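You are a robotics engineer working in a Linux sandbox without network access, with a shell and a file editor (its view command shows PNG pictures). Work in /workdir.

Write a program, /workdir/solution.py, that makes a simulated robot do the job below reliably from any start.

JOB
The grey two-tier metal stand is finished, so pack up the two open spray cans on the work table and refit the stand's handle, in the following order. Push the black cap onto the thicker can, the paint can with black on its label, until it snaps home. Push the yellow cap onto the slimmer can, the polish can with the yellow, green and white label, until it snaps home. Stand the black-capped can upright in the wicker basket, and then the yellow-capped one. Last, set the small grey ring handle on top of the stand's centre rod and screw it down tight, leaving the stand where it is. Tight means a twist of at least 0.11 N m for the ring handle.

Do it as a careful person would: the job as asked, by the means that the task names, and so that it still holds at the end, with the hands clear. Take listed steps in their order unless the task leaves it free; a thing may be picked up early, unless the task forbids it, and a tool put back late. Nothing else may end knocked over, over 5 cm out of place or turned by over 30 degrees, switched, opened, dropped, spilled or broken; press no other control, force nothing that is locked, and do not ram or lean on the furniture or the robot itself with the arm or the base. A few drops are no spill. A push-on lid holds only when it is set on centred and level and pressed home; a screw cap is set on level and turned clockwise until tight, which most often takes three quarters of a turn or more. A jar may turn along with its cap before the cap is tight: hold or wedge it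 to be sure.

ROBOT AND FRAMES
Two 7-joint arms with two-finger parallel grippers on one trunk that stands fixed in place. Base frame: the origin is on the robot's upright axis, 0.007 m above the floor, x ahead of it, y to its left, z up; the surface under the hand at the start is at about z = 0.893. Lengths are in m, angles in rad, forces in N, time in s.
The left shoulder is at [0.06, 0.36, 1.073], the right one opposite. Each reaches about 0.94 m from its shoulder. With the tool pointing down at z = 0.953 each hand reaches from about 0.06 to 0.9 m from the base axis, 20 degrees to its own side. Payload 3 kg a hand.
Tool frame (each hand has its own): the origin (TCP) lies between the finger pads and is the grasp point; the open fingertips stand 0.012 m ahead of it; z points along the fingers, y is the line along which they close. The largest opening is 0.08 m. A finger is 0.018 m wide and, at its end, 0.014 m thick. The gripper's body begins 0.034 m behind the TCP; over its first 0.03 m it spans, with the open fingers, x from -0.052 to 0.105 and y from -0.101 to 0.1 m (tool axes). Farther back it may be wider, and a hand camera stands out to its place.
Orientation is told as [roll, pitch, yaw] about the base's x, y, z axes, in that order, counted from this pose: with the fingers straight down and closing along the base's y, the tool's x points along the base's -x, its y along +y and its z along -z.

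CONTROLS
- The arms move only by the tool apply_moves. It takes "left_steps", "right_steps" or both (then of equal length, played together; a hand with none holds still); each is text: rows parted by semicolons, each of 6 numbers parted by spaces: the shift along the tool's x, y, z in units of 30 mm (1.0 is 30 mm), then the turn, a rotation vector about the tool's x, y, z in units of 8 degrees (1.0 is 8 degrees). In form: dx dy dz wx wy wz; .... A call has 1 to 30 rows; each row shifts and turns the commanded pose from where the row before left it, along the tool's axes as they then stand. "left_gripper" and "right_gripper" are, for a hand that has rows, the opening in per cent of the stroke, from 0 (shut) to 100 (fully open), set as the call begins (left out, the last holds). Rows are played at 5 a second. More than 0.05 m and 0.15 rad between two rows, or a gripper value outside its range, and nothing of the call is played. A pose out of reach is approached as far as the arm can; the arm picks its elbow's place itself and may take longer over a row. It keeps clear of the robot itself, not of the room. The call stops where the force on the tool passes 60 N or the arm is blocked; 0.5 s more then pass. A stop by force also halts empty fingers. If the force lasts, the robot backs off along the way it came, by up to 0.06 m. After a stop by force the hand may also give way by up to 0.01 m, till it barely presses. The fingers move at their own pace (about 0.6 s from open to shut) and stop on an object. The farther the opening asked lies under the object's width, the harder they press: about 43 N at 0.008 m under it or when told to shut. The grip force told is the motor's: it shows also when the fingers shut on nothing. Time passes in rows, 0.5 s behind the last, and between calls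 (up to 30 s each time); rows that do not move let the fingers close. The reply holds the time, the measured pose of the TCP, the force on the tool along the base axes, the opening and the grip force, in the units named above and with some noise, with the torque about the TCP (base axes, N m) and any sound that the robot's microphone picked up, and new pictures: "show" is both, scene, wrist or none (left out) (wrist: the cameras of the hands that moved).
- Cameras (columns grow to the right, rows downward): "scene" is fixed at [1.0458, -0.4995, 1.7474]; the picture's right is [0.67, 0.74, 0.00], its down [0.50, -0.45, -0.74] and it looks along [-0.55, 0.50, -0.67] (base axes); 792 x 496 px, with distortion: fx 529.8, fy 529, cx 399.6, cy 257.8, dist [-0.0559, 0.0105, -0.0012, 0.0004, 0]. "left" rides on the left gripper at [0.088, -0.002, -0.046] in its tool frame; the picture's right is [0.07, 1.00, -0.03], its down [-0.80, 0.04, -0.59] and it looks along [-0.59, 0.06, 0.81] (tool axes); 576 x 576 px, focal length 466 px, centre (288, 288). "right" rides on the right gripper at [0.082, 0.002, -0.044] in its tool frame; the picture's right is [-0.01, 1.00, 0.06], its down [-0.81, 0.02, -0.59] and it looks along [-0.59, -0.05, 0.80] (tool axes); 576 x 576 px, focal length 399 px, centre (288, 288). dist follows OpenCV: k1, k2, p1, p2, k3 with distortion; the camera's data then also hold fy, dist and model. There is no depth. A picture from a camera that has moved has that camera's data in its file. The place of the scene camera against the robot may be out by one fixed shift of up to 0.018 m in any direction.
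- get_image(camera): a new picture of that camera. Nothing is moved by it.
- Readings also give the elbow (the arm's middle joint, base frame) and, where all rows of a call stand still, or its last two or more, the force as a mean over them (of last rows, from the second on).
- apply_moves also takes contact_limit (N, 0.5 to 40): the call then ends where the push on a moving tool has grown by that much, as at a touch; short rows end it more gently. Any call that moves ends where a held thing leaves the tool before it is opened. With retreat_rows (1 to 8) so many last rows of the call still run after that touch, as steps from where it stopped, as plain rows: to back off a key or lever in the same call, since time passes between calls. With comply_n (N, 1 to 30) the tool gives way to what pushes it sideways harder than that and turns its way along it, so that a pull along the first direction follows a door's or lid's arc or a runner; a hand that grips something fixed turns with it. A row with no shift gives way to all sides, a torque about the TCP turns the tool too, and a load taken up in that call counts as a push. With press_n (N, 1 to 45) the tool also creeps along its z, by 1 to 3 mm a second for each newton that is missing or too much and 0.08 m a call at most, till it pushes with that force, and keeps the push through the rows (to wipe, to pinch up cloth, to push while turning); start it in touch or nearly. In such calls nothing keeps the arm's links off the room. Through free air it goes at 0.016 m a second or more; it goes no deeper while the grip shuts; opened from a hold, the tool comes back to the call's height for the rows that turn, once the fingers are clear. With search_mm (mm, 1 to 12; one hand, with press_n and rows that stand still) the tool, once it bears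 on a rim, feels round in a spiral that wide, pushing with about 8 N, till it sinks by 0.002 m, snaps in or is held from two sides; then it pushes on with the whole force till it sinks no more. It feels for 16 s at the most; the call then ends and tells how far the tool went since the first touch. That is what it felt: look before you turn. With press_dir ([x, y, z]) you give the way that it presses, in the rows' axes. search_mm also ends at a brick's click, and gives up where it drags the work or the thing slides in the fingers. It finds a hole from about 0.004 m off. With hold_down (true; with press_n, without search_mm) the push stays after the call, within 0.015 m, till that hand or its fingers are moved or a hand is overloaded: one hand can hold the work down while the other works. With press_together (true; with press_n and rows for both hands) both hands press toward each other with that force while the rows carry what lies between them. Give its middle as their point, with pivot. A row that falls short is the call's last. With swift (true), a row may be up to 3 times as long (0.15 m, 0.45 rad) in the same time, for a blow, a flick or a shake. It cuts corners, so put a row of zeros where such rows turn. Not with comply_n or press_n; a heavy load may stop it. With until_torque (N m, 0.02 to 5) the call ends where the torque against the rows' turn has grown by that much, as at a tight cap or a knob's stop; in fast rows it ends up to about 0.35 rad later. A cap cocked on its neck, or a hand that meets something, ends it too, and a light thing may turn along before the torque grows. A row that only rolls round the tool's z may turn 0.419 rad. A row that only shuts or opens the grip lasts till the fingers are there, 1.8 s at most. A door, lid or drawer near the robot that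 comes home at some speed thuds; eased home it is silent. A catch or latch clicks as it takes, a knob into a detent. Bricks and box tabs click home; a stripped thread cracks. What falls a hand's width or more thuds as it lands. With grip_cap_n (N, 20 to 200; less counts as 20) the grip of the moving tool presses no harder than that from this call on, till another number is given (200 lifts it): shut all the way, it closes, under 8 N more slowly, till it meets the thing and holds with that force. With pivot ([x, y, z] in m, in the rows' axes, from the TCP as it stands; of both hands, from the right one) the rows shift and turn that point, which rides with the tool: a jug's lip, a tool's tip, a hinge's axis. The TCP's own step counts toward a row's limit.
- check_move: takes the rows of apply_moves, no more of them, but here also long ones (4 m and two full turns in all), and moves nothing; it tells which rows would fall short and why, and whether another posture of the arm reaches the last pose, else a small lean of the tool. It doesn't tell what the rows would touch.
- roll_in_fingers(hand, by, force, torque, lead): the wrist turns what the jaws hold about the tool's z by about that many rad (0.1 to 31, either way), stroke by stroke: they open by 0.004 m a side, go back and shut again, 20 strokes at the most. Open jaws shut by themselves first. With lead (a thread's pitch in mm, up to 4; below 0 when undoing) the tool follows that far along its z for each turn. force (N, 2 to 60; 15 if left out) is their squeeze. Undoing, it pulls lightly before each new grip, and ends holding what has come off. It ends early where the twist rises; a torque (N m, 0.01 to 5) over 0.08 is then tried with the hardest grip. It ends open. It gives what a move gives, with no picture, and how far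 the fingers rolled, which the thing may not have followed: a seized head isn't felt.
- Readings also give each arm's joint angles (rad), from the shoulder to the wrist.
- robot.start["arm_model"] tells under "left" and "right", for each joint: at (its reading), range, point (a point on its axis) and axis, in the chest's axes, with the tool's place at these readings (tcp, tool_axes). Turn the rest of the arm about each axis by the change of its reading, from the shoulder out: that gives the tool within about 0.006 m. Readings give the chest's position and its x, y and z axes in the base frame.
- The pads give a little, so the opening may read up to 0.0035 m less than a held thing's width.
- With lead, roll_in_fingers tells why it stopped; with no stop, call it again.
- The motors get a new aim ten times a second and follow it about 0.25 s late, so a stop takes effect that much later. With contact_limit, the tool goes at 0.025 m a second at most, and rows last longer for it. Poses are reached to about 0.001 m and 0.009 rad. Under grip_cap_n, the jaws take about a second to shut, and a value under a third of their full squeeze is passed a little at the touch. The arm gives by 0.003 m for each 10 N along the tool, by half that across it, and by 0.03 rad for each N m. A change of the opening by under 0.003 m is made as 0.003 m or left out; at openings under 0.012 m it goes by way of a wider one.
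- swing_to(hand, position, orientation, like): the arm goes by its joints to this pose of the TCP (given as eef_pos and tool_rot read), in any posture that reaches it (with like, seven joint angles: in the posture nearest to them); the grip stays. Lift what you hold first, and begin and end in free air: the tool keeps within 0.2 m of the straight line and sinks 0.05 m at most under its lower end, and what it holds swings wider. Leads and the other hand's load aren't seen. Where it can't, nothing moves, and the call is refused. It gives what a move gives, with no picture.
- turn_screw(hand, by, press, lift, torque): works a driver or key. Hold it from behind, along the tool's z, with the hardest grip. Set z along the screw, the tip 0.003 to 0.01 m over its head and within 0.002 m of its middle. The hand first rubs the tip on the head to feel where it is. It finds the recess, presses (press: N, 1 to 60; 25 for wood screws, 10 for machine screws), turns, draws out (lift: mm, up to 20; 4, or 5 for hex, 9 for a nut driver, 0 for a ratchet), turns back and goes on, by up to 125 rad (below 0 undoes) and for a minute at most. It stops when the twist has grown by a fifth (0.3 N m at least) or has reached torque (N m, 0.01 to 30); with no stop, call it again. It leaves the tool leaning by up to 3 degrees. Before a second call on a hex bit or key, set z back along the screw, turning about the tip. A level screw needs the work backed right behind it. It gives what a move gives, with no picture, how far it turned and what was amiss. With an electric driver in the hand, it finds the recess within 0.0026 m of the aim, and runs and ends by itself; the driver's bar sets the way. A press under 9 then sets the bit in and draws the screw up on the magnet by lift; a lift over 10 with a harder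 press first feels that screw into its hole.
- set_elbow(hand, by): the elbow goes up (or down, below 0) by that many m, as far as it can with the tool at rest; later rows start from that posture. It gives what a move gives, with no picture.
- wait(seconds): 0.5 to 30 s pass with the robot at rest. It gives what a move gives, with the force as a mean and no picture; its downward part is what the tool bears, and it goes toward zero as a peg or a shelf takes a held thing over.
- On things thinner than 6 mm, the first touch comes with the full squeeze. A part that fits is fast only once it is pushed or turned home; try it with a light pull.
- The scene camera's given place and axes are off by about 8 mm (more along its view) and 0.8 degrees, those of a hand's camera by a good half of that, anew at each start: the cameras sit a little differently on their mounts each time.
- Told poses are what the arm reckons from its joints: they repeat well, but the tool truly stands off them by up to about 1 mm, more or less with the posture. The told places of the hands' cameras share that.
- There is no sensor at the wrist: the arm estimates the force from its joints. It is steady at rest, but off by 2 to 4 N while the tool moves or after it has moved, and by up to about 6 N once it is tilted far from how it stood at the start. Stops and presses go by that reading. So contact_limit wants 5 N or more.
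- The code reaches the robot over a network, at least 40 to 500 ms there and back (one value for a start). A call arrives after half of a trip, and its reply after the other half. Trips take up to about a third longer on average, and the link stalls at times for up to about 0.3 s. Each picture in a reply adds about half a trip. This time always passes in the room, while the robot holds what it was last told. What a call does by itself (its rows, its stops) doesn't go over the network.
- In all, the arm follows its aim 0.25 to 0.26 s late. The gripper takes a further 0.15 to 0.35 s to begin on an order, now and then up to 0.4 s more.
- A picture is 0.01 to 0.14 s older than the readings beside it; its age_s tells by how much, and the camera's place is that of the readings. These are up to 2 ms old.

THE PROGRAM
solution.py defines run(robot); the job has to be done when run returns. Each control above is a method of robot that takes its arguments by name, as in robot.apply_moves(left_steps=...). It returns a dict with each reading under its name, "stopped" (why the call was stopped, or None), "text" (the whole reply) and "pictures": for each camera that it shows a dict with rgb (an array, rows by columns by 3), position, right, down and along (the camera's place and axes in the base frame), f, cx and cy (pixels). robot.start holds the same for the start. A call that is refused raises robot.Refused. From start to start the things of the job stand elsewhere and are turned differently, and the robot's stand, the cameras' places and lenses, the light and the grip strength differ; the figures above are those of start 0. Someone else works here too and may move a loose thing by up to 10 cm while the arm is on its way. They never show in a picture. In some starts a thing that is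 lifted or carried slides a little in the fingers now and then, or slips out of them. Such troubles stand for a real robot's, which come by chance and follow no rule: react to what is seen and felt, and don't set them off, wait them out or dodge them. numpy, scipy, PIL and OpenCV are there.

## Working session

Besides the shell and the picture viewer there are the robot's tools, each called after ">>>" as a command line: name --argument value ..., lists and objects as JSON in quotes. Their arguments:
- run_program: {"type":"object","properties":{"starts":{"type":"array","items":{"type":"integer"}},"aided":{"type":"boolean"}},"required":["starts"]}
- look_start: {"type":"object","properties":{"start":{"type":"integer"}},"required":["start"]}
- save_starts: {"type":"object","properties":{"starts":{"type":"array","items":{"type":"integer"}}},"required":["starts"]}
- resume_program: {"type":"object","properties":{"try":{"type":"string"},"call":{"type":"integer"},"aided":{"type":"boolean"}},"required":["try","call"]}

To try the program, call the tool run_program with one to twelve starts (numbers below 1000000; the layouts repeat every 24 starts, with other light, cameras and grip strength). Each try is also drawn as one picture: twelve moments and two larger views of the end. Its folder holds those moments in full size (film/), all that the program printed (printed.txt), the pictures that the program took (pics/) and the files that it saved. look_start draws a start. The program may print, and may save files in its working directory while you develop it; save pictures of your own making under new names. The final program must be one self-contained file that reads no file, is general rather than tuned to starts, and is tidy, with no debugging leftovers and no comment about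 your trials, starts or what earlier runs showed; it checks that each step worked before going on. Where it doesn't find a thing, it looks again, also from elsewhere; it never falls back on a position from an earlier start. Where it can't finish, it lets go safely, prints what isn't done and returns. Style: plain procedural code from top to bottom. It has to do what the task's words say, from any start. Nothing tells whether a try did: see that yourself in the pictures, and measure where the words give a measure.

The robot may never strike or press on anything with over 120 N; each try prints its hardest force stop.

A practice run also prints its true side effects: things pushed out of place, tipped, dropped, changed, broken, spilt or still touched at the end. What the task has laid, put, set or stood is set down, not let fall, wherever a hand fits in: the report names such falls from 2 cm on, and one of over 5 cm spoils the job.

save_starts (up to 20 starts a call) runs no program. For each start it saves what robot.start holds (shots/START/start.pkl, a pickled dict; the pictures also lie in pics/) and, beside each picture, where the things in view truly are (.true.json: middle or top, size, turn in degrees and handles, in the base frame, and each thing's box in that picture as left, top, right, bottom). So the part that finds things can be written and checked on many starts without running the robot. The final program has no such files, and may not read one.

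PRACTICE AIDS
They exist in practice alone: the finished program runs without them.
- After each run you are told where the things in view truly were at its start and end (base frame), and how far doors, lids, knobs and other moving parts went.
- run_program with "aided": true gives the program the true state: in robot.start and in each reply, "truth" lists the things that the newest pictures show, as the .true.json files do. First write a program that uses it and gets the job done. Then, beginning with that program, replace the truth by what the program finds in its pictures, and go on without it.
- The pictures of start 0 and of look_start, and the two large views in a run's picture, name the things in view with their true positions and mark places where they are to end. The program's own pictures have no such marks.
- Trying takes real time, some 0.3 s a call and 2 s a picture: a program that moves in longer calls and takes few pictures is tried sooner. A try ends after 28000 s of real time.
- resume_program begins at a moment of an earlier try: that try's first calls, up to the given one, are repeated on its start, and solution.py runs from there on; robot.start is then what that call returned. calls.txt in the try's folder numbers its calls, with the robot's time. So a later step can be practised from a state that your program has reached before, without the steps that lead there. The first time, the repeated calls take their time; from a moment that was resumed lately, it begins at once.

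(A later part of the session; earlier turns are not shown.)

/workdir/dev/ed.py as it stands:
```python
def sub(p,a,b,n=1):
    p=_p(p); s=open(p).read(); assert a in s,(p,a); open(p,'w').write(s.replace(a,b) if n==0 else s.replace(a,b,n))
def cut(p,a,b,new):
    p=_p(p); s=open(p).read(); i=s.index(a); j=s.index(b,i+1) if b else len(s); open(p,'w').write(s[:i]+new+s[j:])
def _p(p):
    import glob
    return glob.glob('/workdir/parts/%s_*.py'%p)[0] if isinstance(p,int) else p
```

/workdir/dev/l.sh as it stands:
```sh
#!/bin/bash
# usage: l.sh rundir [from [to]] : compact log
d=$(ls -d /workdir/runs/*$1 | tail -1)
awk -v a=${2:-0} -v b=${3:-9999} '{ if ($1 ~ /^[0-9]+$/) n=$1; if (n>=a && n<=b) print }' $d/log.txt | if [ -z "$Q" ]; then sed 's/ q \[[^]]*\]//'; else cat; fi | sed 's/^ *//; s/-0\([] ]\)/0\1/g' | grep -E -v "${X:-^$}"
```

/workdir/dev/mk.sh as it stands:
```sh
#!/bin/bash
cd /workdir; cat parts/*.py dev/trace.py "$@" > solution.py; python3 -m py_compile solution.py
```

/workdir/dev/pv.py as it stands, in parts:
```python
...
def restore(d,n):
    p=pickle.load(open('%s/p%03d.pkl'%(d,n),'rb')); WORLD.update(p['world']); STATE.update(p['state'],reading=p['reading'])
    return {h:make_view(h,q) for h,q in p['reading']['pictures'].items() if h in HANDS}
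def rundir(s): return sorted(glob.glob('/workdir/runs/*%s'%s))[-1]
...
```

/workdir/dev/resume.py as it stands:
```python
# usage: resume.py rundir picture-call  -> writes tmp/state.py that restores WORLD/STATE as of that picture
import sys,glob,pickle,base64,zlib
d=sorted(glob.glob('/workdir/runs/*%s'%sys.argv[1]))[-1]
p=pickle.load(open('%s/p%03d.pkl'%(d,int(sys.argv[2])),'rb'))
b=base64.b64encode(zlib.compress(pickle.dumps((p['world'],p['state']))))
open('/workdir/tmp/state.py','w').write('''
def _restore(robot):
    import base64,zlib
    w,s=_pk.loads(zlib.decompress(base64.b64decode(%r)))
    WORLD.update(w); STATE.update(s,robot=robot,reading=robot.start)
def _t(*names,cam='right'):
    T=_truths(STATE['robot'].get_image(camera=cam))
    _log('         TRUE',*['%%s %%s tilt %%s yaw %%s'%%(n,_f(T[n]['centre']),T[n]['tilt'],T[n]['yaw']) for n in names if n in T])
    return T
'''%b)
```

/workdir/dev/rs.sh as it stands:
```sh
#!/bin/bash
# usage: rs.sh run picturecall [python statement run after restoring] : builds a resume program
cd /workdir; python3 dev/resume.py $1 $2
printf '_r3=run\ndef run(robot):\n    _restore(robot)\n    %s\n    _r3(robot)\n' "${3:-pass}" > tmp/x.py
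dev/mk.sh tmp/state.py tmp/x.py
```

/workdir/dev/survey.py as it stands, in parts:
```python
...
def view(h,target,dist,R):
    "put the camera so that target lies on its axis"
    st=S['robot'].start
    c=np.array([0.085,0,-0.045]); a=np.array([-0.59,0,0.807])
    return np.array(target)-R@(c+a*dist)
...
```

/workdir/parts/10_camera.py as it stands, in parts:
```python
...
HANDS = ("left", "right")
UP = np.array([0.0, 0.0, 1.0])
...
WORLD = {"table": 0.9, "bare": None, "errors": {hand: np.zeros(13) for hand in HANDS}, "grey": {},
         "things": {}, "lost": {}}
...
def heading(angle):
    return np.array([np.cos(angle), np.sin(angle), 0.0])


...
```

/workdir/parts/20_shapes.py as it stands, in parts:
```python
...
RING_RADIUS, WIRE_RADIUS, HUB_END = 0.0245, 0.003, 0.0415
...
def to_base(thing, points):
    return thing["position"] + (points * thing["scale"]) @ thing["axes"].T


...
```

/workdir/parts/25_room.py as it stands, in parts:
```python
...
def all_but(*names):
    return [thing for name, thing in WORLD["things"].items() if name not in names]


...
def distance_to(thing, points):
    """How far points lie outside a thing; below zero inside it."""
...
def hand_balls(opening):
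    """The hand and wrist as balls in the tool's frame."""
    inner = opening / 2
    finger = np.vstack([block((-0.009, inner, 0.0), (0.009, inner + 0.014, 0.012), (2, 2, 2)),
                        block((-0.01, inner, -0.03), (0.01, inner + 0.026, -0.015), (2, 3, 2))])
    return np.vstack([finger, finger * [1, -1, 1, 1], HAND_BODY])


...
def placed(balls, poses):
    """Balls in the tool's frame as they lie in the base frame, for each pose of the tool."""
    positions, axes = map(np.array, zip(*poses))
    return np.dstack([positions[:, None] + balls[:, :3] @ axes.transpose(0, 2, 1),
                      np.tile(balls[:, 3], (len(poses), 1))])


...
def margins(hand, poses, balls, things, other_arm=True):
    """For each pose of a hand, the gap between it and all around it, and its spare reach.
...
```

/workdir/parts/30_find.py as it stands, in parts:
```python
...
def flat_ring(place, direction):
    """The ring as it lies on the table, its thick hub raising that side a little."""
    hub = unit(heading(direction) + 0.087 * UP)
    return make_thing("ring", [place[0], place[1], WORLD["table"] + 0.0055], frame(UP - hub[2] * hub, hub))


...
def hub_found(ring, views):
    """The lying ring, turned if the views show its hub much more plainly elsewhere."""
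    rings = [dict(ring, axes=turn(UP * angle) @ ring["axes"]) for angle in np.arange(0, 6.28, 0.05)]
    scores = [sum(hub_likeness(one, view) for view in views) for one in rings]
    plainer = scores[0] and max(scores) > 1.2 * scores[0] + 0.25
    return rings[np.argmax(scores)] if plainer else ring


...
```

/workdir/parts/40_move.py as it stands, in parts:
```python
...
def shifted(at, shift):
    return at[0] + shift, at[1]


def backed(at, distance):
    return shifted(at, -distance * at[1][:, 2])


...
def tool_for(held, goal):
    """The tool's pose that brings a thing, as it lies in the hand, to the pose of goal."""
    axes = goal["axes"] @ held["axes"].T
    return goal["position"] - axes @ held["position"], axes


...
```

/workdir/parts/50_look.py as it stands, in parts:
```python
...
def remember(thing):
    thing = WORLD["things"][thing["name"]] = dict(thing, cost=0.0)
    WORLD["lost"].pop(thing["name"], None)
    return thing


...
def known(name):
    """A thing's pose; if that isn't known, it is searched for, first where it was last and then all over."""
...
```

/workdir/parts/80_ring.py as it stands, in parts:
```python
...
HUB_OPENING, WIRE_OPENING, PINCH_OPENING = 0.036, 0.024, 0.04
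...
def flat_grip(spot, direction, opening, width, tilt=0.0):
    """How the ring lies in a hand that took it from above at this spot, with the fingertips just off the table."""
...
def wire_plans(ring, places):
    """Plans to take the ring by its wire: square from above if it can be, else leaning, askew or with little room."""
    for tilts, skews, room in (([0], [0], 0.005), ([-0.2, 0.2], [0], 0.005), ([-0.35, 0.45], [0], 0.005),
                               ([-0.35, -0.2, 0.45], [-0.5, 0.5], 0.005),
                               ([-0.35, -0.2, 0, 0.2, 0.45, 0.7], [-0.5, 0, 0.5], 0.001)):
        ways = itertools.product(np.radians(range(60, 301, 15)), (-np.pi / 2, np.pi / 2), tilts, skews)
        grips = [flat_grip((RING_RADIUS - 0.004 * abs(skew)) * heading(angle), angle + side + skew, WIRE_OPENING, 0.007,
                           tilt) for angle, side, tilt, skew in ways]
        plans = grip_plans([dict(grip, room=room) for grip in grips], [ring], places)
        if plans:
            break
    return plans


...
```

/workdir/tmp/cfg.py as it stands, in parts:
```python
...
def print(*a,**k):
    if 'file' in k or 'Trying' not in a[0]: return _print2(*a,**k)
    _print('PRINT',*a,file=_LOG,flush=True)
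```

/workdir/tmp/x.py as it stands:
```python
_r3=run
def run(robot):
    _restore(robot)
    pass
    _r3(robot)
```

```bash
cd /workdir && sed -n 100,215p parts/30_find.py; cd dev; python pv.py 056_start134 3 0.8 9 13 16 37 40 43; cp ../tmp/a.png ../tmp/tray56.png
```

```text
    coloured = (colour_share(thing, views, *band) or 0.0) if band else 1.0
    return edges * likely_size * min(1.0, 0.2 + 1.2 * coloured)


def flat_ring(place, direction):
    """The ring as it lies on the table, its thick hub raising that side a little."""
    hub = unit(heading(direction) + 0.087 * UP)
    return make_thing("ring", [place[0], place[1], WORLD["table"] + 0.0055], frame(UP - hub[2] * hub, hub))


def toppled(thing, place, lean, direction):
    """A can or cap on the table with its middle over a place, leaning by an angle toward a direction."""
    axes, half = turn(UP * direction) @ turn([0, lean, 0]), size_of(thing, "height") / 2
    height = WORLD["table"] + half * abs(np.cos(lean)) + size_of(thing, "radius") * np.sin(lean)
    return dict(thing, position=np.append(place[:2], height) - half * axes[:, 2], axes=axes)


def flipped(thing):
    return dict(thing, position=2 * middle_of(thing) - thing["position"], axes=thing["axes"] * [1, -1, -1])


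def sureness(cap, view):
    """Above zero if a view bears out which end of the cap is open: that end is dark, and has a sharp rim."""
    radius, height = SHAPES[cap["name"]]["radius"], SHAPES[cap["name"]]["height"]
    eye = (view["position"] - middle_of(cap)) @ cap["axes"]
    end = UP * height * (eye[2] > 0)
    near = np.array([heading(bearing(eye) + angle) * radius for angle in np.linspace(-0.8, 0.8, 11)])
    face, wall, rim = (project(view, to_base(cap, np.array(points))) for points in (
        [end + near * share for share in np.linspace(-0.7, 0.7, 6)],
        [near + UP * height * share for share in (0.25, 0.5, 0.75)], end + near))
    reach = 0.005 * view["f"] / np.linalg.norm(eye)
    across = rim + np.arange(-reach, reach, 0.5)[:, None, None] * unit(face[0, 5] - rim[5])
    hidden = min(sample(view["open"], pixels).min() for pixels in (face, wall, across)) < 0.99
    if hidden or not 0.25 < abs(unit(eye)[2]) < 0.96:
        return 0.0
    face, wall, across = (sample(view["tones"], pixels)[..., 0] for pixels in (face, wall, across))
    drop = np.median((across[:-4] - across[4:]).max(axis=0))
    return np.sign(eye[2]) * np.clip(np.median(face) - np.median(wall) - 1.5 * drop + 0.75, -0.6, 0.6)


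def hub_likeness(ring, view):
    """How plainly a view shows a hub where this ring has it: edges, and the wire's colour within them only."""
    _, pixels, normals, share = outline(dict(ring, name="hub"), view)
    if share < 0.9:
        return 0.0
    loop = to_base(ring, RING_RADIUS * np.array([heading(angle) for angle in np.arange(0, 6.2, 0.2)]))
    wire, middle = np.median(sample(view["tones"], project(view, loop)), axis=0), pixels.mean(axis=0)
    tones = sample(view["tones"], middle + np.multiply.outer([0.5, 1.4], pixels - middle))
    within, beyond = np.minimum(np.linalg.norm((tones - wire) * tone_weights(ring), axis=2), 0.4).mean(axis=1)
    reach = max(2.0, 0.0015 * view["f"] / np.linalg.norm(ring["position"] - view["position"]))
    gap, strength = nearest_edges(view, tone_weights(ring), pixels, normals, reach)
    return np.mean(strength * (np.abs(gap) < 0.65 * reach)) + 2 * (beyond - within)


def hub_found(ring, views):
    """The lying ring, turned if the views show its hub much more plainly elsewhere."""
    rings = [dict(ring, axes=turn(UP * angle) @ ring["axes"]) for angle in np.arange(0, 6.28, 0.05)]
    scores = [sum(hub_likeness(one, view) for view in views) for one in rings]
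    plainer = scores[0] and max(scores) > 1.2 * scores[0] + 0.25
    return rings[np.argmax(scores)] if plainer else ring


def right_way_round(thing, views):
    """A thing turned the way that the views speak for; a cap's open end is weighed with the earlier views too."""
    if thing["name"] == "ring":
        return hub_found(thing, views)
    if thing["name"] in HEAD_BANDS and abs(thing["axes"][2, 2]) < 0.3:
        this, other = (colour_share(way, views, *HEAD_BANDS[thing["name"]]) for way in (thing, flipped(thing)))
        return flipped(thing) if None not in (this, other) and other > this + 0.2 else thing
    sure = thing.get("sure", 0.2) + sum(sureness(thing, view) for view in views if thing["name"].endswith("cap"))
    return dict(thing if sure >= 0 else flipped(thing), sure=min(abs(sure), 1.0))


def best_first(candidates, views):
    rated = [dict(thing, merit=merit(thing, views)) for thing in candidates if has_room(thing)]
    return sorted(rated, key=lambda thing: -thing["merit"])


def find_standing(name, views, area, scale):
    """Candidates for a thing that stands upright, best first. Without a scale, its size is fitted too."""
    guess = make_thing(name, UP * WORLD["table"], scale=1.0 if scale is None else scale)
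    guesses, variants, free = [guess], [guess], SLIDE
    if scale is None:
        variants, free = [dict(guess, scale=size * np.ones(3)) for size in np.arange(0.9, 1.11, 0.02)], SLIDE + SIZE
    elif "can" in name and "basket" in WORLD["things"]:
        guesses = variants = [guess, dict(guess, axes=WORLD["things"]["basket"]["axes"])]
    count = 10 if name in WORLD["lost"] else 5
    places = [around(rough["position"], 0.015) for rough in scan(guesses, views, [area], count, 0.004)]
    return best_first([fit_outline(fine, views, free + RISE + TILT) if floor_rise(fine["position"]) else
                       fit_outline(fine, views, free, (0.003, 0.003, 0.002, 0.002))
                       for fine in scan(variants, views, places, 1, 0.0015)], views)


def find_ring(views, area, in_tray=False):
    """Candidates for the lying ring, best first. In the stand's top tray, which has its colour, only shade shows it."""
    guesses = [flat_ring((0, 0), angle) for angle in np.arange(0, 6.2, 0.13)]
    if in_tray:
        guesses = [dict(guess, position=guess["position"] + UP * TRAY_FLOOR, tones=(2.5, 1, 1, 0)) for guess in guesses]
    places = [around(rough["position"], 0.012) for rough in scan(guesses[:1], views, [area], 20, 0.003)]
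    return best_first([fit_outline(fine, views, SLIDE + SPIN, (0.003, 0.003, 0.002, 0.002))
                       for fine in scan(guesses, views, places, 1, 0.0015)], views)


def along_axis(thing):
    """The thing and, unless it stands on an end, copies of it that are shifted along its axis."""
    reach = size_of(thing, "height") / 4 if abs(thing["axes"][2, 2]) < 0.999 else 0.001
    return [dict(thing, position=thing["position"] + side * shift * thing["axes"][:, 2])
            for shift in np.arange(0, reach, 0.005) for side in (-1, 1)][1:]


def find_fallen(thing, views, area):
    """Candidates for a can or cap that lies on its side, or a cap that stands on its head, best first."""
    height = size_of(thing, "height")
    guesses = [toppled(thing, (0, 0), np.pi / 2, angle) for angle in np.arange(0, np.pi, min(0.2, 0.016 / height))]
    if thing["name"].endswith("cap"):
        guesses.append(toppled(thing, (0, 0), np.pi, 0.0))
```

View /workdir/tmp/tray56.png

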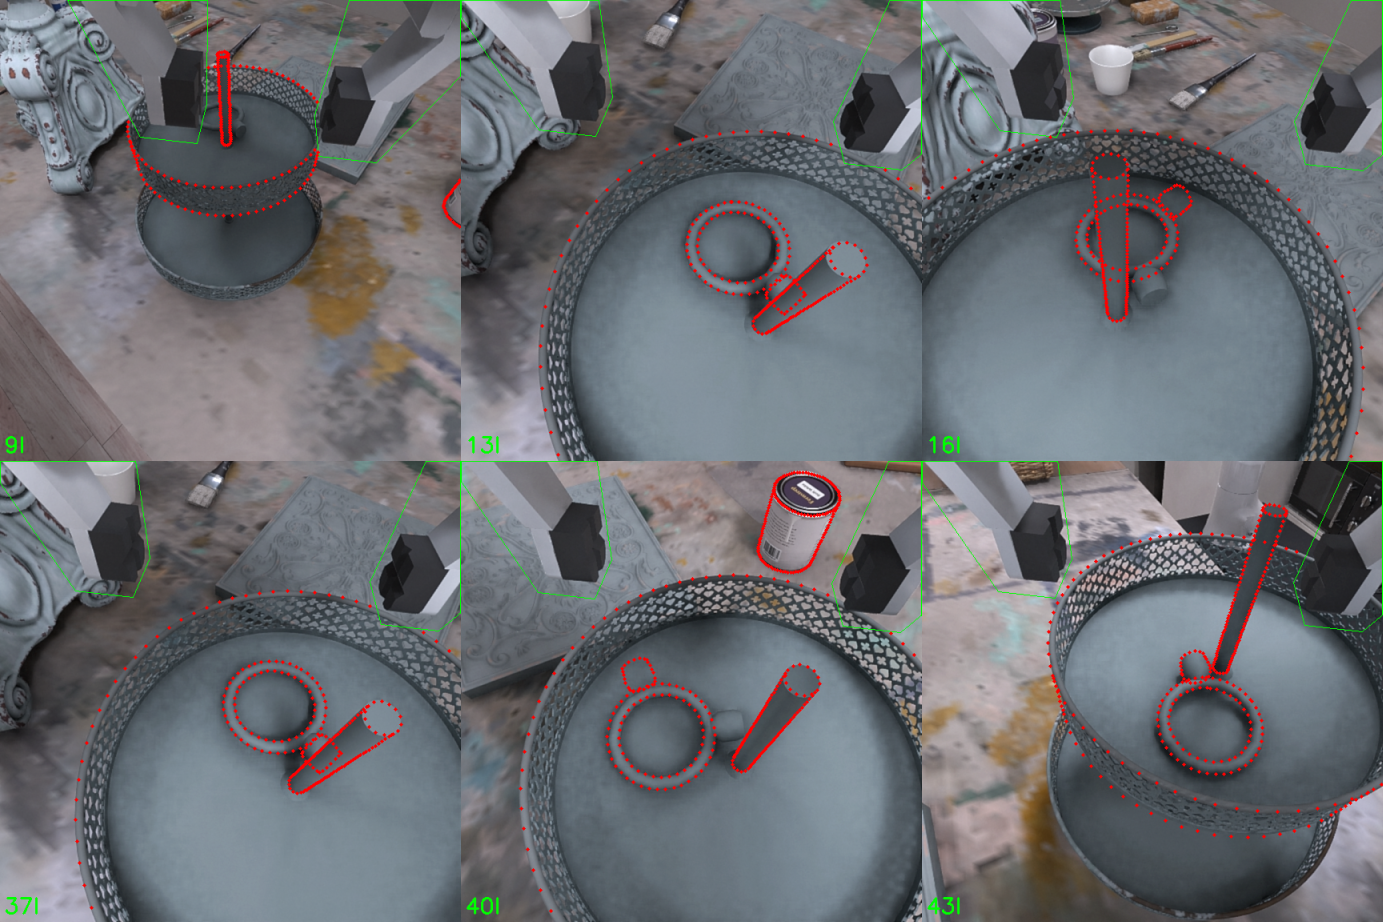

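```bash
cd /workdir/dev && cat > e_.py <<'E'
from ed import *
sub(30,'''    if share < 0.9:
        return 0.0
    loop =''','''    sight = np.linspace(to_base(ring, [0.035, 0, 0.02]), view["position"], 100)
    if share < 0.9 or ("stand" in WORLD["things"] and distance_to(WORLD["things"]["stand"], sight).min() < 0.003):
        return 0.0
    loop =''')
sub(30,'''    sight = np.linspace(to_base(ring, [0.035, 0, 0.02]), view["position"], 100)
''','''    sight = np.linspace(to_base(ring, [0.035, 0, 0]), view["position"], 100)[10:]
''')
E
python e_.py; cat > t_hub2.py <<'E'
from pv import *
d=rundir('056_start134')
for n in (13,16,37,40,43):
    V=list(restore(d,n).values()); r=known('ring'); print(n,np.round(r['axes'][:2,0],2),np.round(hub_found(r,V)['axes'][:2,0],2))
E
python t_hub2.py; cd ..; dev/rs.sh 049_start167 389
```

```text
13 [-0.34 -0.94] [-0.34 -0.94]
16 [1.   0.03] [-0.32 -0.94]
37 [-0.33 -0.94] [-0.33 -0.94]
40 [ 1.   -0.04] [-0.34 -0.94]
43 [-0.32 -0.94] [-0.32 -0.94]
```

```bash
cd /workdir/dev && cat > t_side.py <<'E'
from t_pack import *
from pv import restore,rundir
import glob
dd=rundir('054_start167'); P=sorted(glob.glob(dd+'/p0*.pkl')); print(P)
restore(dd,int(P[-1][-7:-4]))
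st=known('stand')
ring=flat_ring((0.640,0.3035),np.arctan2(-.82,-.57))
remember(ring)
res=[]
for t in (0,-.2,.2,-.35,.45,.7,.9):
  for k in (0,-.5,.5):
    for a in np.radians(np.arange(60,301,15)):
      for s in (-1,1):
        g=flat_grip((RING_RADIUS-0.004*abs(k))*heading(a),a+s*np.pi/2+k,WIRE_OPENING,0.007,t)
        at=tool_for(g,ring)
        for h in HANDS:
            near=[at,backed(at,.04),backed(at,.08),shifted(at,UP*.02)]
            gaps,sp=margins(h,near,hand_balls(WIRE_OPENING),all_but('ring'),False)
            B=placed(hand_balls(WIRE_OPENING),[near[gaps.argmin()]])[0]; dist=distance_to(st,B[:,:3])-B[:,3]
            res.append((min(gaps.min(),sp.min()),h,t,k,round(np.degrees(a)),s,gaps.round(4),round(sp.min(),3),hand_balls(WIRE_OPENING)[dist.argmin()].round(3).tolist(),round(dist.min(),4),round(B[dist.argmin(),2]-WORLD['table'],3)))
res.sort(key=lambda r:-r[0])
for r in res[:12]: print(*r)
E
python t_side.py; python pv.py 054_start167 3 0.8 3 6 9; cp ../tmp/a.png ../tmp/side54.png
```

```text
['/workdir/runs/054_start167/p004.pkl', '/workdir/runs/054_start167/p007.pkl', '/workdir/runs/054_start167/p010.pkl', '/workdir/runs/054_start167/p013.pkl', '/workdir/runs/054_start167/p016.pkl', '/workdir/runs/054_start167/p019.pkl', '/workdir/runs/054_start167/p025.pkl', '/workdir/runs/054_start167/p028.pkl', '/workdir/runs/054_start167/p031.pkl']
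-0.0013716641179308889 left 0.7 0.5 90 1 [-0.0014  0.0082  0.0242  0.0081] 0.141 [0.09, 0.0, -0.055, 0.023] -0.0014 0.116
-0.0019185932339450366 left 0.9 0 120 1 [-0.0019  0.0023  0.0145  0.0019] 0.136 [0.09, 0.0, -0.055, 0.023] 0.0096 0.12
-0.0019185932339450366 right 0.9 0 120 1 [-0.0019  0.0023  0.0145  0.0019] 0.012 [0.09, 0.0, -0.055, 0.023] 0.0096 0.12
-0.0019185932339450366 left 0.9 -0.5 150 1 [-0.0019  0.0053  0.0107 -0.    ] 0.139 [0.09, 0.0, -0.055, 0.023] 0.0001 0.12
-0.0019185932339450366 right 0.9 -0.5 150 1 [-0.0019  0.0053  0.0107 -0.    ] 0.01 [0.09, 0.0, -0.055, 0.023] 0.0001 0.12
-0.0019185932339450366 left 0.9 0.5 90 1 [-0.0019  0.0115  0.028   0.0079] 0.141 [0.09, 0.0, -0.055, 0.023] 0.0136 0.12
-0.0019185932339450366 right 0.9 0.5 90 1 [-0.0019  0.0115  0.028   0.0079] 0.014 [0.09, 0.0, -0.055, 0.023] 0.0136 0.12
-0.0031266397512040214 left 0.9 0.5 75 1 [-0.0022  0.0229  0.0478 -0.0031] 0.129 [0.016, -0.093, -0.043, 0.009] -0.0031 0.074
-0.004367499666107003 left 0.7 0 120 1 [-0.0044  0.002   0.0128  0.    ] 0.141 [0.09, 0.0, -0.055, 0.023] -0.0044 0.116
-0.00808609498237222 left 0.9 0 300 -1 [-0.0081  0.0229  0.045   0.0058] 0.147 [0.09, 0.0, -0.055, 0.023] -0.0081 0.12
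-0.00808609498237222 right 0.9 0 300 -1 [-0.0081  0.0229  0.045   0.0058] 0.016 [0.09, 0.0, -0.055, 0.023] -0.0081 0.12
-0.00808609498237222 left 0.9 0.5 270 -1 [-0.0081  0.0172  0.0344 -0.0043] 0.144 [0.09, 0.0, -0.055, 0.023] -0.0081 0.12Traceback (most recent call last):
  File "/workdir/dev/pv.py", line 18, in <module>
    for h,v in restore(d,int(n)).items():
               ~~~~~~~^^^^^^^^^^
  File "/workdir/dev/pv.py", line 4, in restore
    p=pickle.load(open('%s/p%03d.pkl'%(d,n),'rb')); WORLD.update(p['world']); STATE.update(p['state'],reading=p['reading'])
                  ~~~~^^^^^^^^^^^^^^^^^^^^^^^^^^^
FileNotFoundError: [Errno 2] No such file or directory: '/workdir/runs/054_start167/p003.pkl'
```

View /workdir/tmp/side54.png

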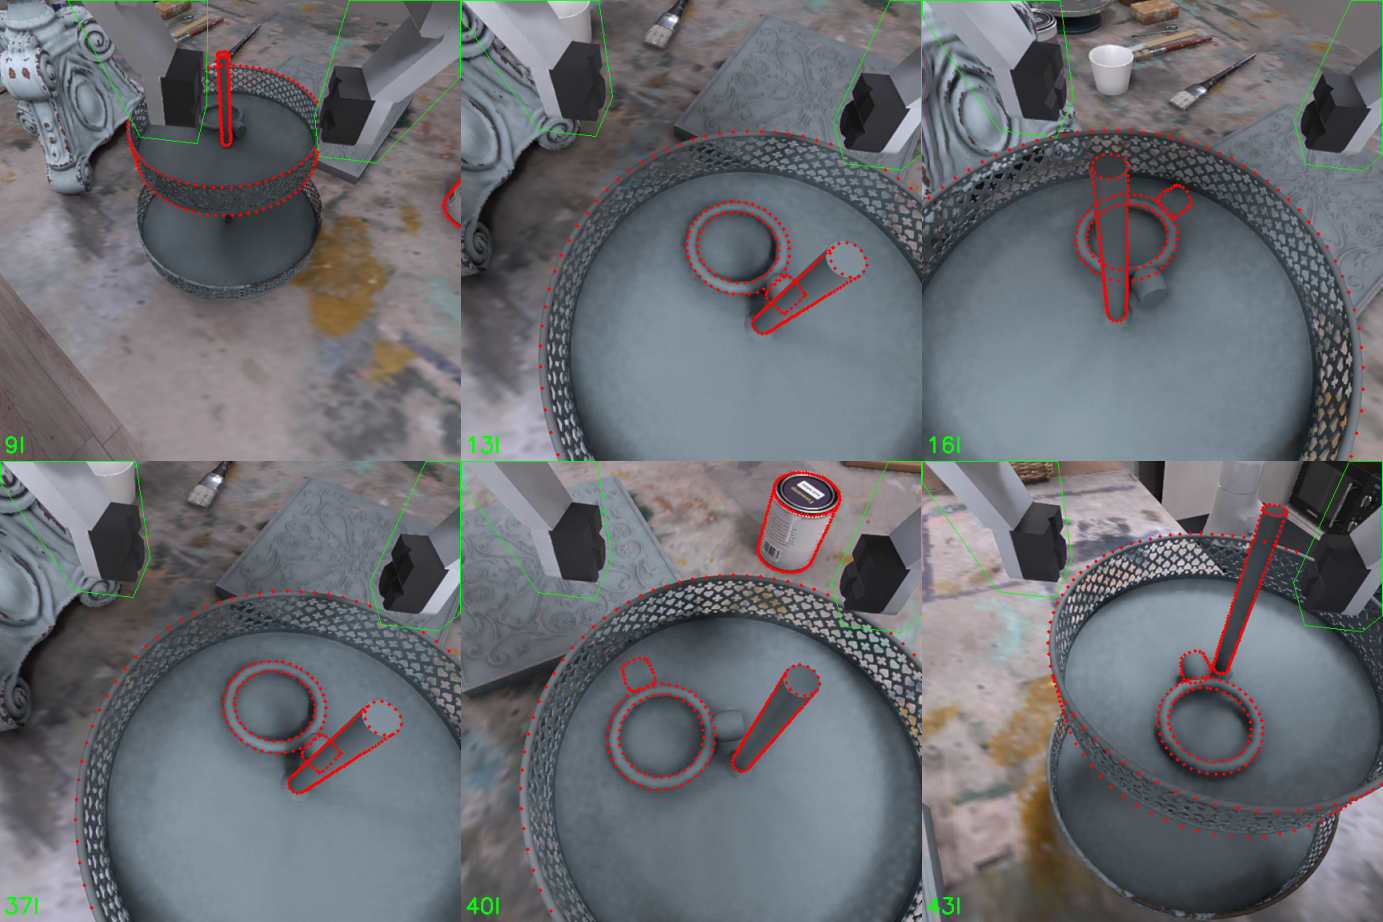

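```bash
cd /workdir/dev && cat > e_.py <<'E'
from ed import *
sub(80,'[-0.35, -0.2, 0, 0.2, 0.45, 0.7]','[-0.35, -0.2, 0, 0.2, 0.5, 0.8]')
E
python e_.py; sed -i 's/for t in (0,-.2,.2,-.35,.45,.7,.9)/for t in (.8,)/' t_side.py; python t_side.py | head -5; cd ..; dev/rs.sh 049_start167 389
```

```text
['/workdir/runs/054_start167/p004.pkl', '/workdir/runs/054_start167/p007.pkl', '/workdir/runs/054_start167/p010.pkl', '/workdir/runs/054_start167/p013.pkl', '/workdir/runs/054_start167/p016.pkl', '/workdir/runs/054_start167/p019.pkl', '/workdir/runs/054_start167/p025.pkl', '/workdir/runs/054_start167/p028.pkl', '/workdir/runs/054_start167/p031.pkl']
0.005223954617475286 left 0.8 0.5 90 1 [0.0052 0.0095 0.0247 0.0079] 0.148 [0.09, 0.0, -0.055, 0.023] 0.0061 0.118
0.001882217080519744 left 0.8 0 120 1 [0.0019 0.0019 0.0139 0.002 ] 0.144 [0.016, -0.093, -0.043, 0.009] 0.0334 0.085
-0.000158446311724747 right 0.8 0.5 90 1 [0.0052 0.0095 0.0247 0.0079] -0.0 [0.09, 0.0, -0.055, 0.023] 0.0061 0.118
-0.0017255435329493363 right 0.8 0 120 1 [0.0019 0.0019 0.0139 0.002 ] -0.002 [0.016, -0.093, -0.043, 0.009] 0.0334 0.085
```

>>> resume_program --try "049_start167" --call 389

```text
start 167: the program ran to its end; ended at 1166 s after 93 calls; force stops 0; side effects: wicker basket was pushed out of place; picture: runs/057_start167/film.png
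truly, at the start (base frame, m): spray can middle [0.833, -0.074, 0.997], turned 140.0 degrees; furniture polish can middle [0.624, 0.134, 1.002], turned 23.0 degrees; wicker basket top [0.672, -0.492, 0.93], turned 77.0 degrees; two-tier stand middle [0.563, 0.419, 1.055], turned 97.0 degrees; white paint lid middle [0.808, 0.234, 1.002], turned 85.0 degrees
truly, at the end (base frame, m): spray can middle [0.715, -0.445, 1.013], turned 75.0 degrees; furniture polish can middle [0.782, -0.47, 1.014], turned -53.0 degrees; wicker basket top [0.673, -0.563, 0.935], turned 65.0 degrees; two-tier stand middle [0.563, 0.419, 1.055], turned 97.0 degrees
Trying again, since the fingers did not close on the ring as they should.
Trying again, since the fingers did not close on the ring as they should.
Trying again, since the fingers did not close on the ring as they should.
Trying again, since no hand can get at the ring.
Trying again, since no hand can get at the ring.
Trying again, since no hand can get at the ring.
Trying again, since no hand can get at the ring.
Trying again, since no hand can get at the ring.
Trying again, since no hand can get at the ring.
Trying again, since no hand can get at the ring.
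Trying again, since no hand can get at the ring.
Trying again, since no hand can get at the ring.
Trying again, since no hand can get at the ring.
Trying again, since no hand can get at the ring.
Trying again, since no hand can get at the ring.
Trying again, since no hand can get at the ring.
Not done: set the ring handle on the stand's rod.
Not done: screw the ring handle down tight.
```

```bash
cd /workdir && X='look_round|go_by_stages' dev/l.sh 057_start167 | head -60 | cut -c1-190; ls runs/057_start167/*.pkl | xargs -n1 basename | tr '\n' ' '
```

```text
1 t923 raise_elbow<travel<point_camera r [356 12 1306] [2 -3 -17] F [-1 0 0] Tz0.00 w36.0 right hand out of reach, approached as far as the arm can: row 1
22 t966 raise_elbow<travel<point_camera l [340 414 1407] [0 0 0] F [1 2 0] Tz0.10 w40.0 left hand out of reach, approached as far as the arm can: row 1
remember: ring [641 304 911] m0.77 s1.000  
take ring l c3.7 t-46 l c3.7 t-46
32 t992 set_fingers<take<take l [451 111 1294] [-2 2 31] F [1 1 0] Tz0.12 w80.0
36 t1002 look<take<take l [651 224 979] [0 46 -96] F [-2 -1 2] Tz0.19 w80.0
remember: ring [641 304 911] m0.88 s1.000  
37 t1003 go<take<take l [653 234 970] [0 46 -97] F [-1 0 0] Tz0.28 w24.4
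38 t1007 take<take<lay_ring_ready l [658 278 929] [-1 46 -97] F [1 0 3] Tz0.47 w24.0 STOP 8 (left hand): touch
39 t1007 set_fingers<let_go<take l [658 278 929] [0 46 -97] F [1 0 3] Tz0.46 w24.0
40 t1009 let_go<take<take l [656 263 942] [0 46 -97] F [-1 1 -1] Tz0.25 w24.4
41 t1010 let_go<take<take l [651 220 983] [0 46 -97] F [-1 0 0] Tz0.16 w24.4
PRINT Trying again, since the fingers did not close on the ring as they should.
remember: ring [640 306 911] m0.70 s1.000  
take ring l c4.7 t-46
52 t1042 set_fingers<take<take l [494 180 1293] [3 3 35] F [1 1 -1] Tz0.07 w79.6
56 t1054 look<take<take l [651 226 980] [0 46 -97] F [-2 0 1] Tz0.38 w79.6
remember: ring [640 306 911] m0.81 s1.000  
57 t1056 go<take<take l [650 236 970] [0 46 -98] F [-1 0 0] Tz0.16 w24.0
58 t1059 take<take<lay_ring_ready l [656 279 930] [0 46 -98] F [0 -1 1] Tz0.36 w24.0 STOP 8 (left hand): touch
59 t1060 set_fingers<let_go<take l [656 279 930] [0 46 -98] F [0 -1 0] Tz0.37 w24.0
60 t1061 let_go<take<take l [654 263 943] [0 46 -98] F [-1 1 0] Tz0.25 w24.0
61 t1063 let_go<take<take l [648 221 984] [0 46 -98] F [0 1 -1] Tz0.43 w24.0
PRINT Trying again, since the fingers did not close on the ring as they should.
remember: ring [640 308 911] m0.67 s1.000  
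take ring l c5.7 t-46
72 t1095 set_fingers<take<take l [493 182 1293] [3 3 35] F [1 2 -1] Tz0.14 w80.0
76 t1107 look<take<take l [650 228 980] [0 46 -98] F [-1 0 0] Tz0.17 w80.0
remember: ring [640 308 911] m0.84 s1.000  
77 t1109 go<take<take l [650 238 970] [0 46 -98] F [-1 0 1] Tz0.25 w23.6
78 t1112 take<take<lay_ring_ready l [656 280 929] [0 46 -98] F [0 0 0] Tz0.33 w23.6 STOP 8 (left hand): touch
79 t1113 set_fingers<let_go<take l [657 280 929] [0 46 -98] F [0 0 0] Tz0.29 w23.6
80 t1115 let_go<take<take l [654 265 943] [0 46 -98] F [1 0 0] Tz0.39 w23.6
81 t1116 let_go<take<take l [648 223 985] [0 46 -98] F [-2 1 0] Tz0.15 w23.6
PRINT Trying again, since the fingers did not close on the ring as they should.
remember: ring [640 314 911] m0.59 s1.000  
take ring
PRINT Trying again, since no hand can get at the ring.
take ring
PRINT Trying again, since no hand can get at the ring.
take ring
PRINT Trying again, since no hand can get at the ring.
take ring
PRINT Trying again, since no hand can get at the ring.
take ring
PRINT Trying again, since no hand can get at the ring.
take ring
PRINT Trying again, since no hand can get at the ring.
take ring
PRINT Trying again, since no hand can get at the ring.
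take ring
PRINT Trying again, since no hand can get at the ring.
take ring
PRINT Trying again, since no hand can get at the ring.
take ring
PRINT Trying again, since no hand can get at the ring.
take ring
PRINT Trying again, since no hand can get at the ring.
take ring
PRINT Trying again, since no hand can get at the ring.
p004.pkl p007.pkl p010.pkl p013.pkl p016.pkl p019.pkl p025.pkl p028.pkl p031.pkl p036.pkl p045.pkl p048.pkl p051.pkl p056.pkl p065.pkl p068.pkl p071.pkl p076.pkl p085.pkl p088.pkl p091.pkl 
```

```bash
cd /workdir/dev && cat > e_.py <<'E'
from ed import *
cut(80,'    for tilts, skews, room in','        ways = itertools','''    for tilts, skews, room in (([0], [0], 0.005), ([-0.2, 0.2], [0], 0.005), ([-0.35, 0.45], [0], 0.005),
                               ([-0.35, -0.2, 0.45], [-0.5, 0.5], 0.005), ([0, 0.65, 0.8], [0], 0.001),
                               ([-0.35, -0.2, 0, 0.2, 0.45], [-0.5, 0, 0.5], 0.001)):
''')
E
python e_.py; cd ..; sed -n 26,40p parts/80_ring.py; dev/rs.sh 049_start167 389
```

```text
def wire_plans(ring, places):
    """Plans to take the ring by its wire: square from above if it can be, else leaning, askew or with little room."""
    for tilts, skews, room in (([0], [0], 0.005), ([-0.2, 0.2], [0], 0.005), ([-0.35, 0.45], [0], 0.005),
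                               ([-0.35, -0.2, 0.45], [-0.5, 0.5], 0.005), ([0, 0.65, 0.8], [0], 0.001),
                               ([-0.35, -0.2, 0, 0.2, 0.45], [-0.5, 0, 0.5], 0.001)):
        ways = itertools.product(np.radians(range(60, 301, 15)), (-np.pi / 2, np.pi / 2), tilts, skews)
        grips = [flat_grip((RING_RADIUS - 0.004 * abs(skew)) * heading(angle), angle + side + skew, WIRE_OPENING, 0.007,
                           tilt) for angle, side, tilt, skew in ways]
        plans = grip_plans([dict(grip, room=room) for grip in grips], [ring], places)
        if plans:
            break
    return plans


def lay_ring_ready():
```

>>> resume_program --try "049_start167" --call 389

```text
start 167: the program ran to its end; ended at 1455 s after 256 calls; force stops 0; side effects: wicker basket was pushed out of place; picture: runs/058_start167/film.png
truly, at the start (base frame, m): spray can middle [0.833, -0.074, 0.997], turned 140.0 degrees; furniture polish can middle [0.624, 0.134, 1.002], turned 23.0 degrees; wicker basket top [0.672, -0.492, 0.93], turned 77.0 degrees; two-tier stand middle [0.563, 0.419, 1.055], turned 97.0 degrees; white paint lid middle [0.808, 0.234, 1.002], turned 85.0 degrees
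truly, at the end (base frame, m): spray can middle [0.715, -0.445, 1.013], turned 75.0 degrees; furniture polish can middle [0.782, -0.47, 1.014], turned -53.0 degrees; wicker basket top [0.673, -0.563, 0.935], turned 65.0 degrees; two-tier stand middle [0.565, 0.419, 1.055], turned 95.0 degrees; ring handle middle [0.565, 0.419, 1.24], turned -35.0 degrees
Trying again, since the ring slipped out of the fingers.
Trying again, since the ring slipped out of the fingers.
```

```bash
cd /workdir && X='look_round' dev/l.sh 058_start167 | grep -n -B7 -A3 "slipped" | cut -c1-190; X='look_round|go_by_stages' dev/l.sh 058_start167 | sed -n 3,16p | cut -c1-150
```

```text
58-74 t1078 let_go<hand_over<set_ring_on r [550 -65 1120] [0 -45 90] F [-3 1 0] Tz-0.37 w36.4
59-75 t1080 let_go<hand_over<set_ring_on r [550 -121 1176] [0 -45 90] F [-2 0 0] Tz-0.45 w36.4
60-76 t1081 look<hand_over<set_ring_on r [550 -121 1176] [0 -45 90] F [-3 0 -1] Tz-0.45 w36.4
61-measure_ring: [0.0 -0.0 19.8] sup [0.7  0.75] | ring [549 -17 1127] m-1.00 s1.000  
62-78 t1084 go<go_by_stages<travel l [532 92 1214] [50 0 180] F [0 1 0] Tz0.29 w0.0 heard: thud STOP 5 (left hand): the held thing left the tool
63-79 t1085 check_load<go<go_by_stages l [532 92 1214] [50 0 180] F [-1 1 0] Tz0.36 w0.0
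64-80 t1086 set_fingers<check_load<go l [532 92 1214] [50 0 180] F [-1 1 0] Tz0.37 w40.0
65:PRINT Trying again, since the ring slipped out of the fingers.
66-83 t1094 go<go_by_stages<travel r [341 -415 1405] [0 0 0] F [-2 2 -2] Tz0.03 w36.4
67-85 t1101 go<go_by_stages<travel l [480 262 1294] [5 3 -84] F [0 -2 0] Tz0.23 w40.0
68-88 t1105 go<go_by_stages<travel l [434 142 1280] [-2 11 -28] F [-1 1 0] Tz0.14 w40.0
--
103-122 t1170 set_fingers<take<take r [560 34 918] [0 0 45] F [0 1 0] Tz0.20 w14.4
104-123 t1172 go<take<take r [557 31 934] [0 0 44] F [1 1 -1] Tz0.00 w14.4
105-125 t1176 go<go_by_stages<travel r [550 -49 1106] [0 -45 90] F [-3 -1 0] Tz-0.38 w14.4
106-126 t1177 set_fingers<hand_over<set_ring_on l [339 414 1404] [0 0 0] F [0 1 -1] Tz0.05 w40.0
107-128 t1178 go<go_by_stages<travel l [386 345 1352] [0 0 0] F [-1 2 0] Tz0.07 w40.0 heard: thud STOP 3 (right hand): the held thing left the tool
108-129 t1179 check_load<go<go_by_stages r [551 -50 1106] [0 -45 90] F [-2 0 0] Tz-0.41 w0.0
109-130 t1180 set_fingers<check_load<go r [551 -50 1106] [0 -45 90] F [-2 -1 0] Tz-0.39 w36.0
110:PRINT Trying again, since the ring slipped out of the fingers.
111-133 t1185 go<go_by_stages<travel l [340 414 1405] [0 0 0] F [0 0 -1] Tz-0.08 w40.0
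112-135 t1192 go<go_by_stages<travel r [358 13 1306] [1 -3 -18] F [-2 2 -2] Tz0.00 w36.0
113-137 t1194 raise_elbow<travel<point_camera r [358 13 1306] [1 -3 -17] F [-2 1 -1] Tz0.03 w36.0 right hand out of reach, approached as far as the arm can: row 1
remember: ring [641 304 911] m0.78 s1.000  
take ring l c3.7 t-46
32 t994 set_fingers<take<take l [450 110 1293] [-2 2 31] F [1 1 -1] Tz0.06 w80.0
36 t1004 look<take<take l [660 233 979] [0 45 -95] F [0 1 0] Tz0.27 w80.0
remember: ring [640 304 911] m0.89 s1.000  
37 t1005 go<take<take l [661 244 970] [0 46 -95] F [-1 0 1] Tz0.33 w24.4
38 t1009 take<take<lay_ring_ready l [664 295 920] [0 46 -96] F [0 0 1] Tz0.40 w24.4
39 t1010 set_fingers<take<take l [664 295 920] [1 45 -95] F [0 0 1] Tz0.37 w5.6
40 t1012 go<take<take l [660 295 935] [0 46 -96] F [-1 0 -1] Tz0.16 w5.6
43 t1015 touch_down<set_down<lay_ring_ready l [511 157 933] [0 46 -82] F [-2 -1 1] Tz0.22 w5.6
44 t1018 touch_down<set_down<lay_ring_ready l [511 157 920] [0 46 -83] F [-1 0 2] Tz0.19 w5.6 STOP 9 (left hand): touch
45 t1019 check_load<touch_down<set_down l [511 157 920] [0 46 -83] F [-1 0 2] Tz0.19 w5.6
remember: ring [486 161 910] m-1.00 s1.000  
46 t1020 set_fingers<let_go<set_down l [511 157 920] [0 46 -83] F [-1 1 2] Tz0.26 w23.6
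```

```bash
cd /workdir && rm -rf tmp/parts_059 && cp -r parts tmp/parts_059 && dev/mk.sh && tail -5 solution.py && df -h /workdir | tail -1
```

```text
    try: _run(robot)
    except (KeyError,IndexError): _log(_tb.format_exc()[-900:]); print(_tb.format_exc()[-150:])
    except (RuntimeError,LookupError) as e: print('ERROR',e)
    except Exception: _log(_tb.format_exc()[-900:]); print(_tb.format_exc()[-150:])
    _log('cpu %.0f'%_tm.process_time())
/dev/vda        252G   16G   66G  19% /
```

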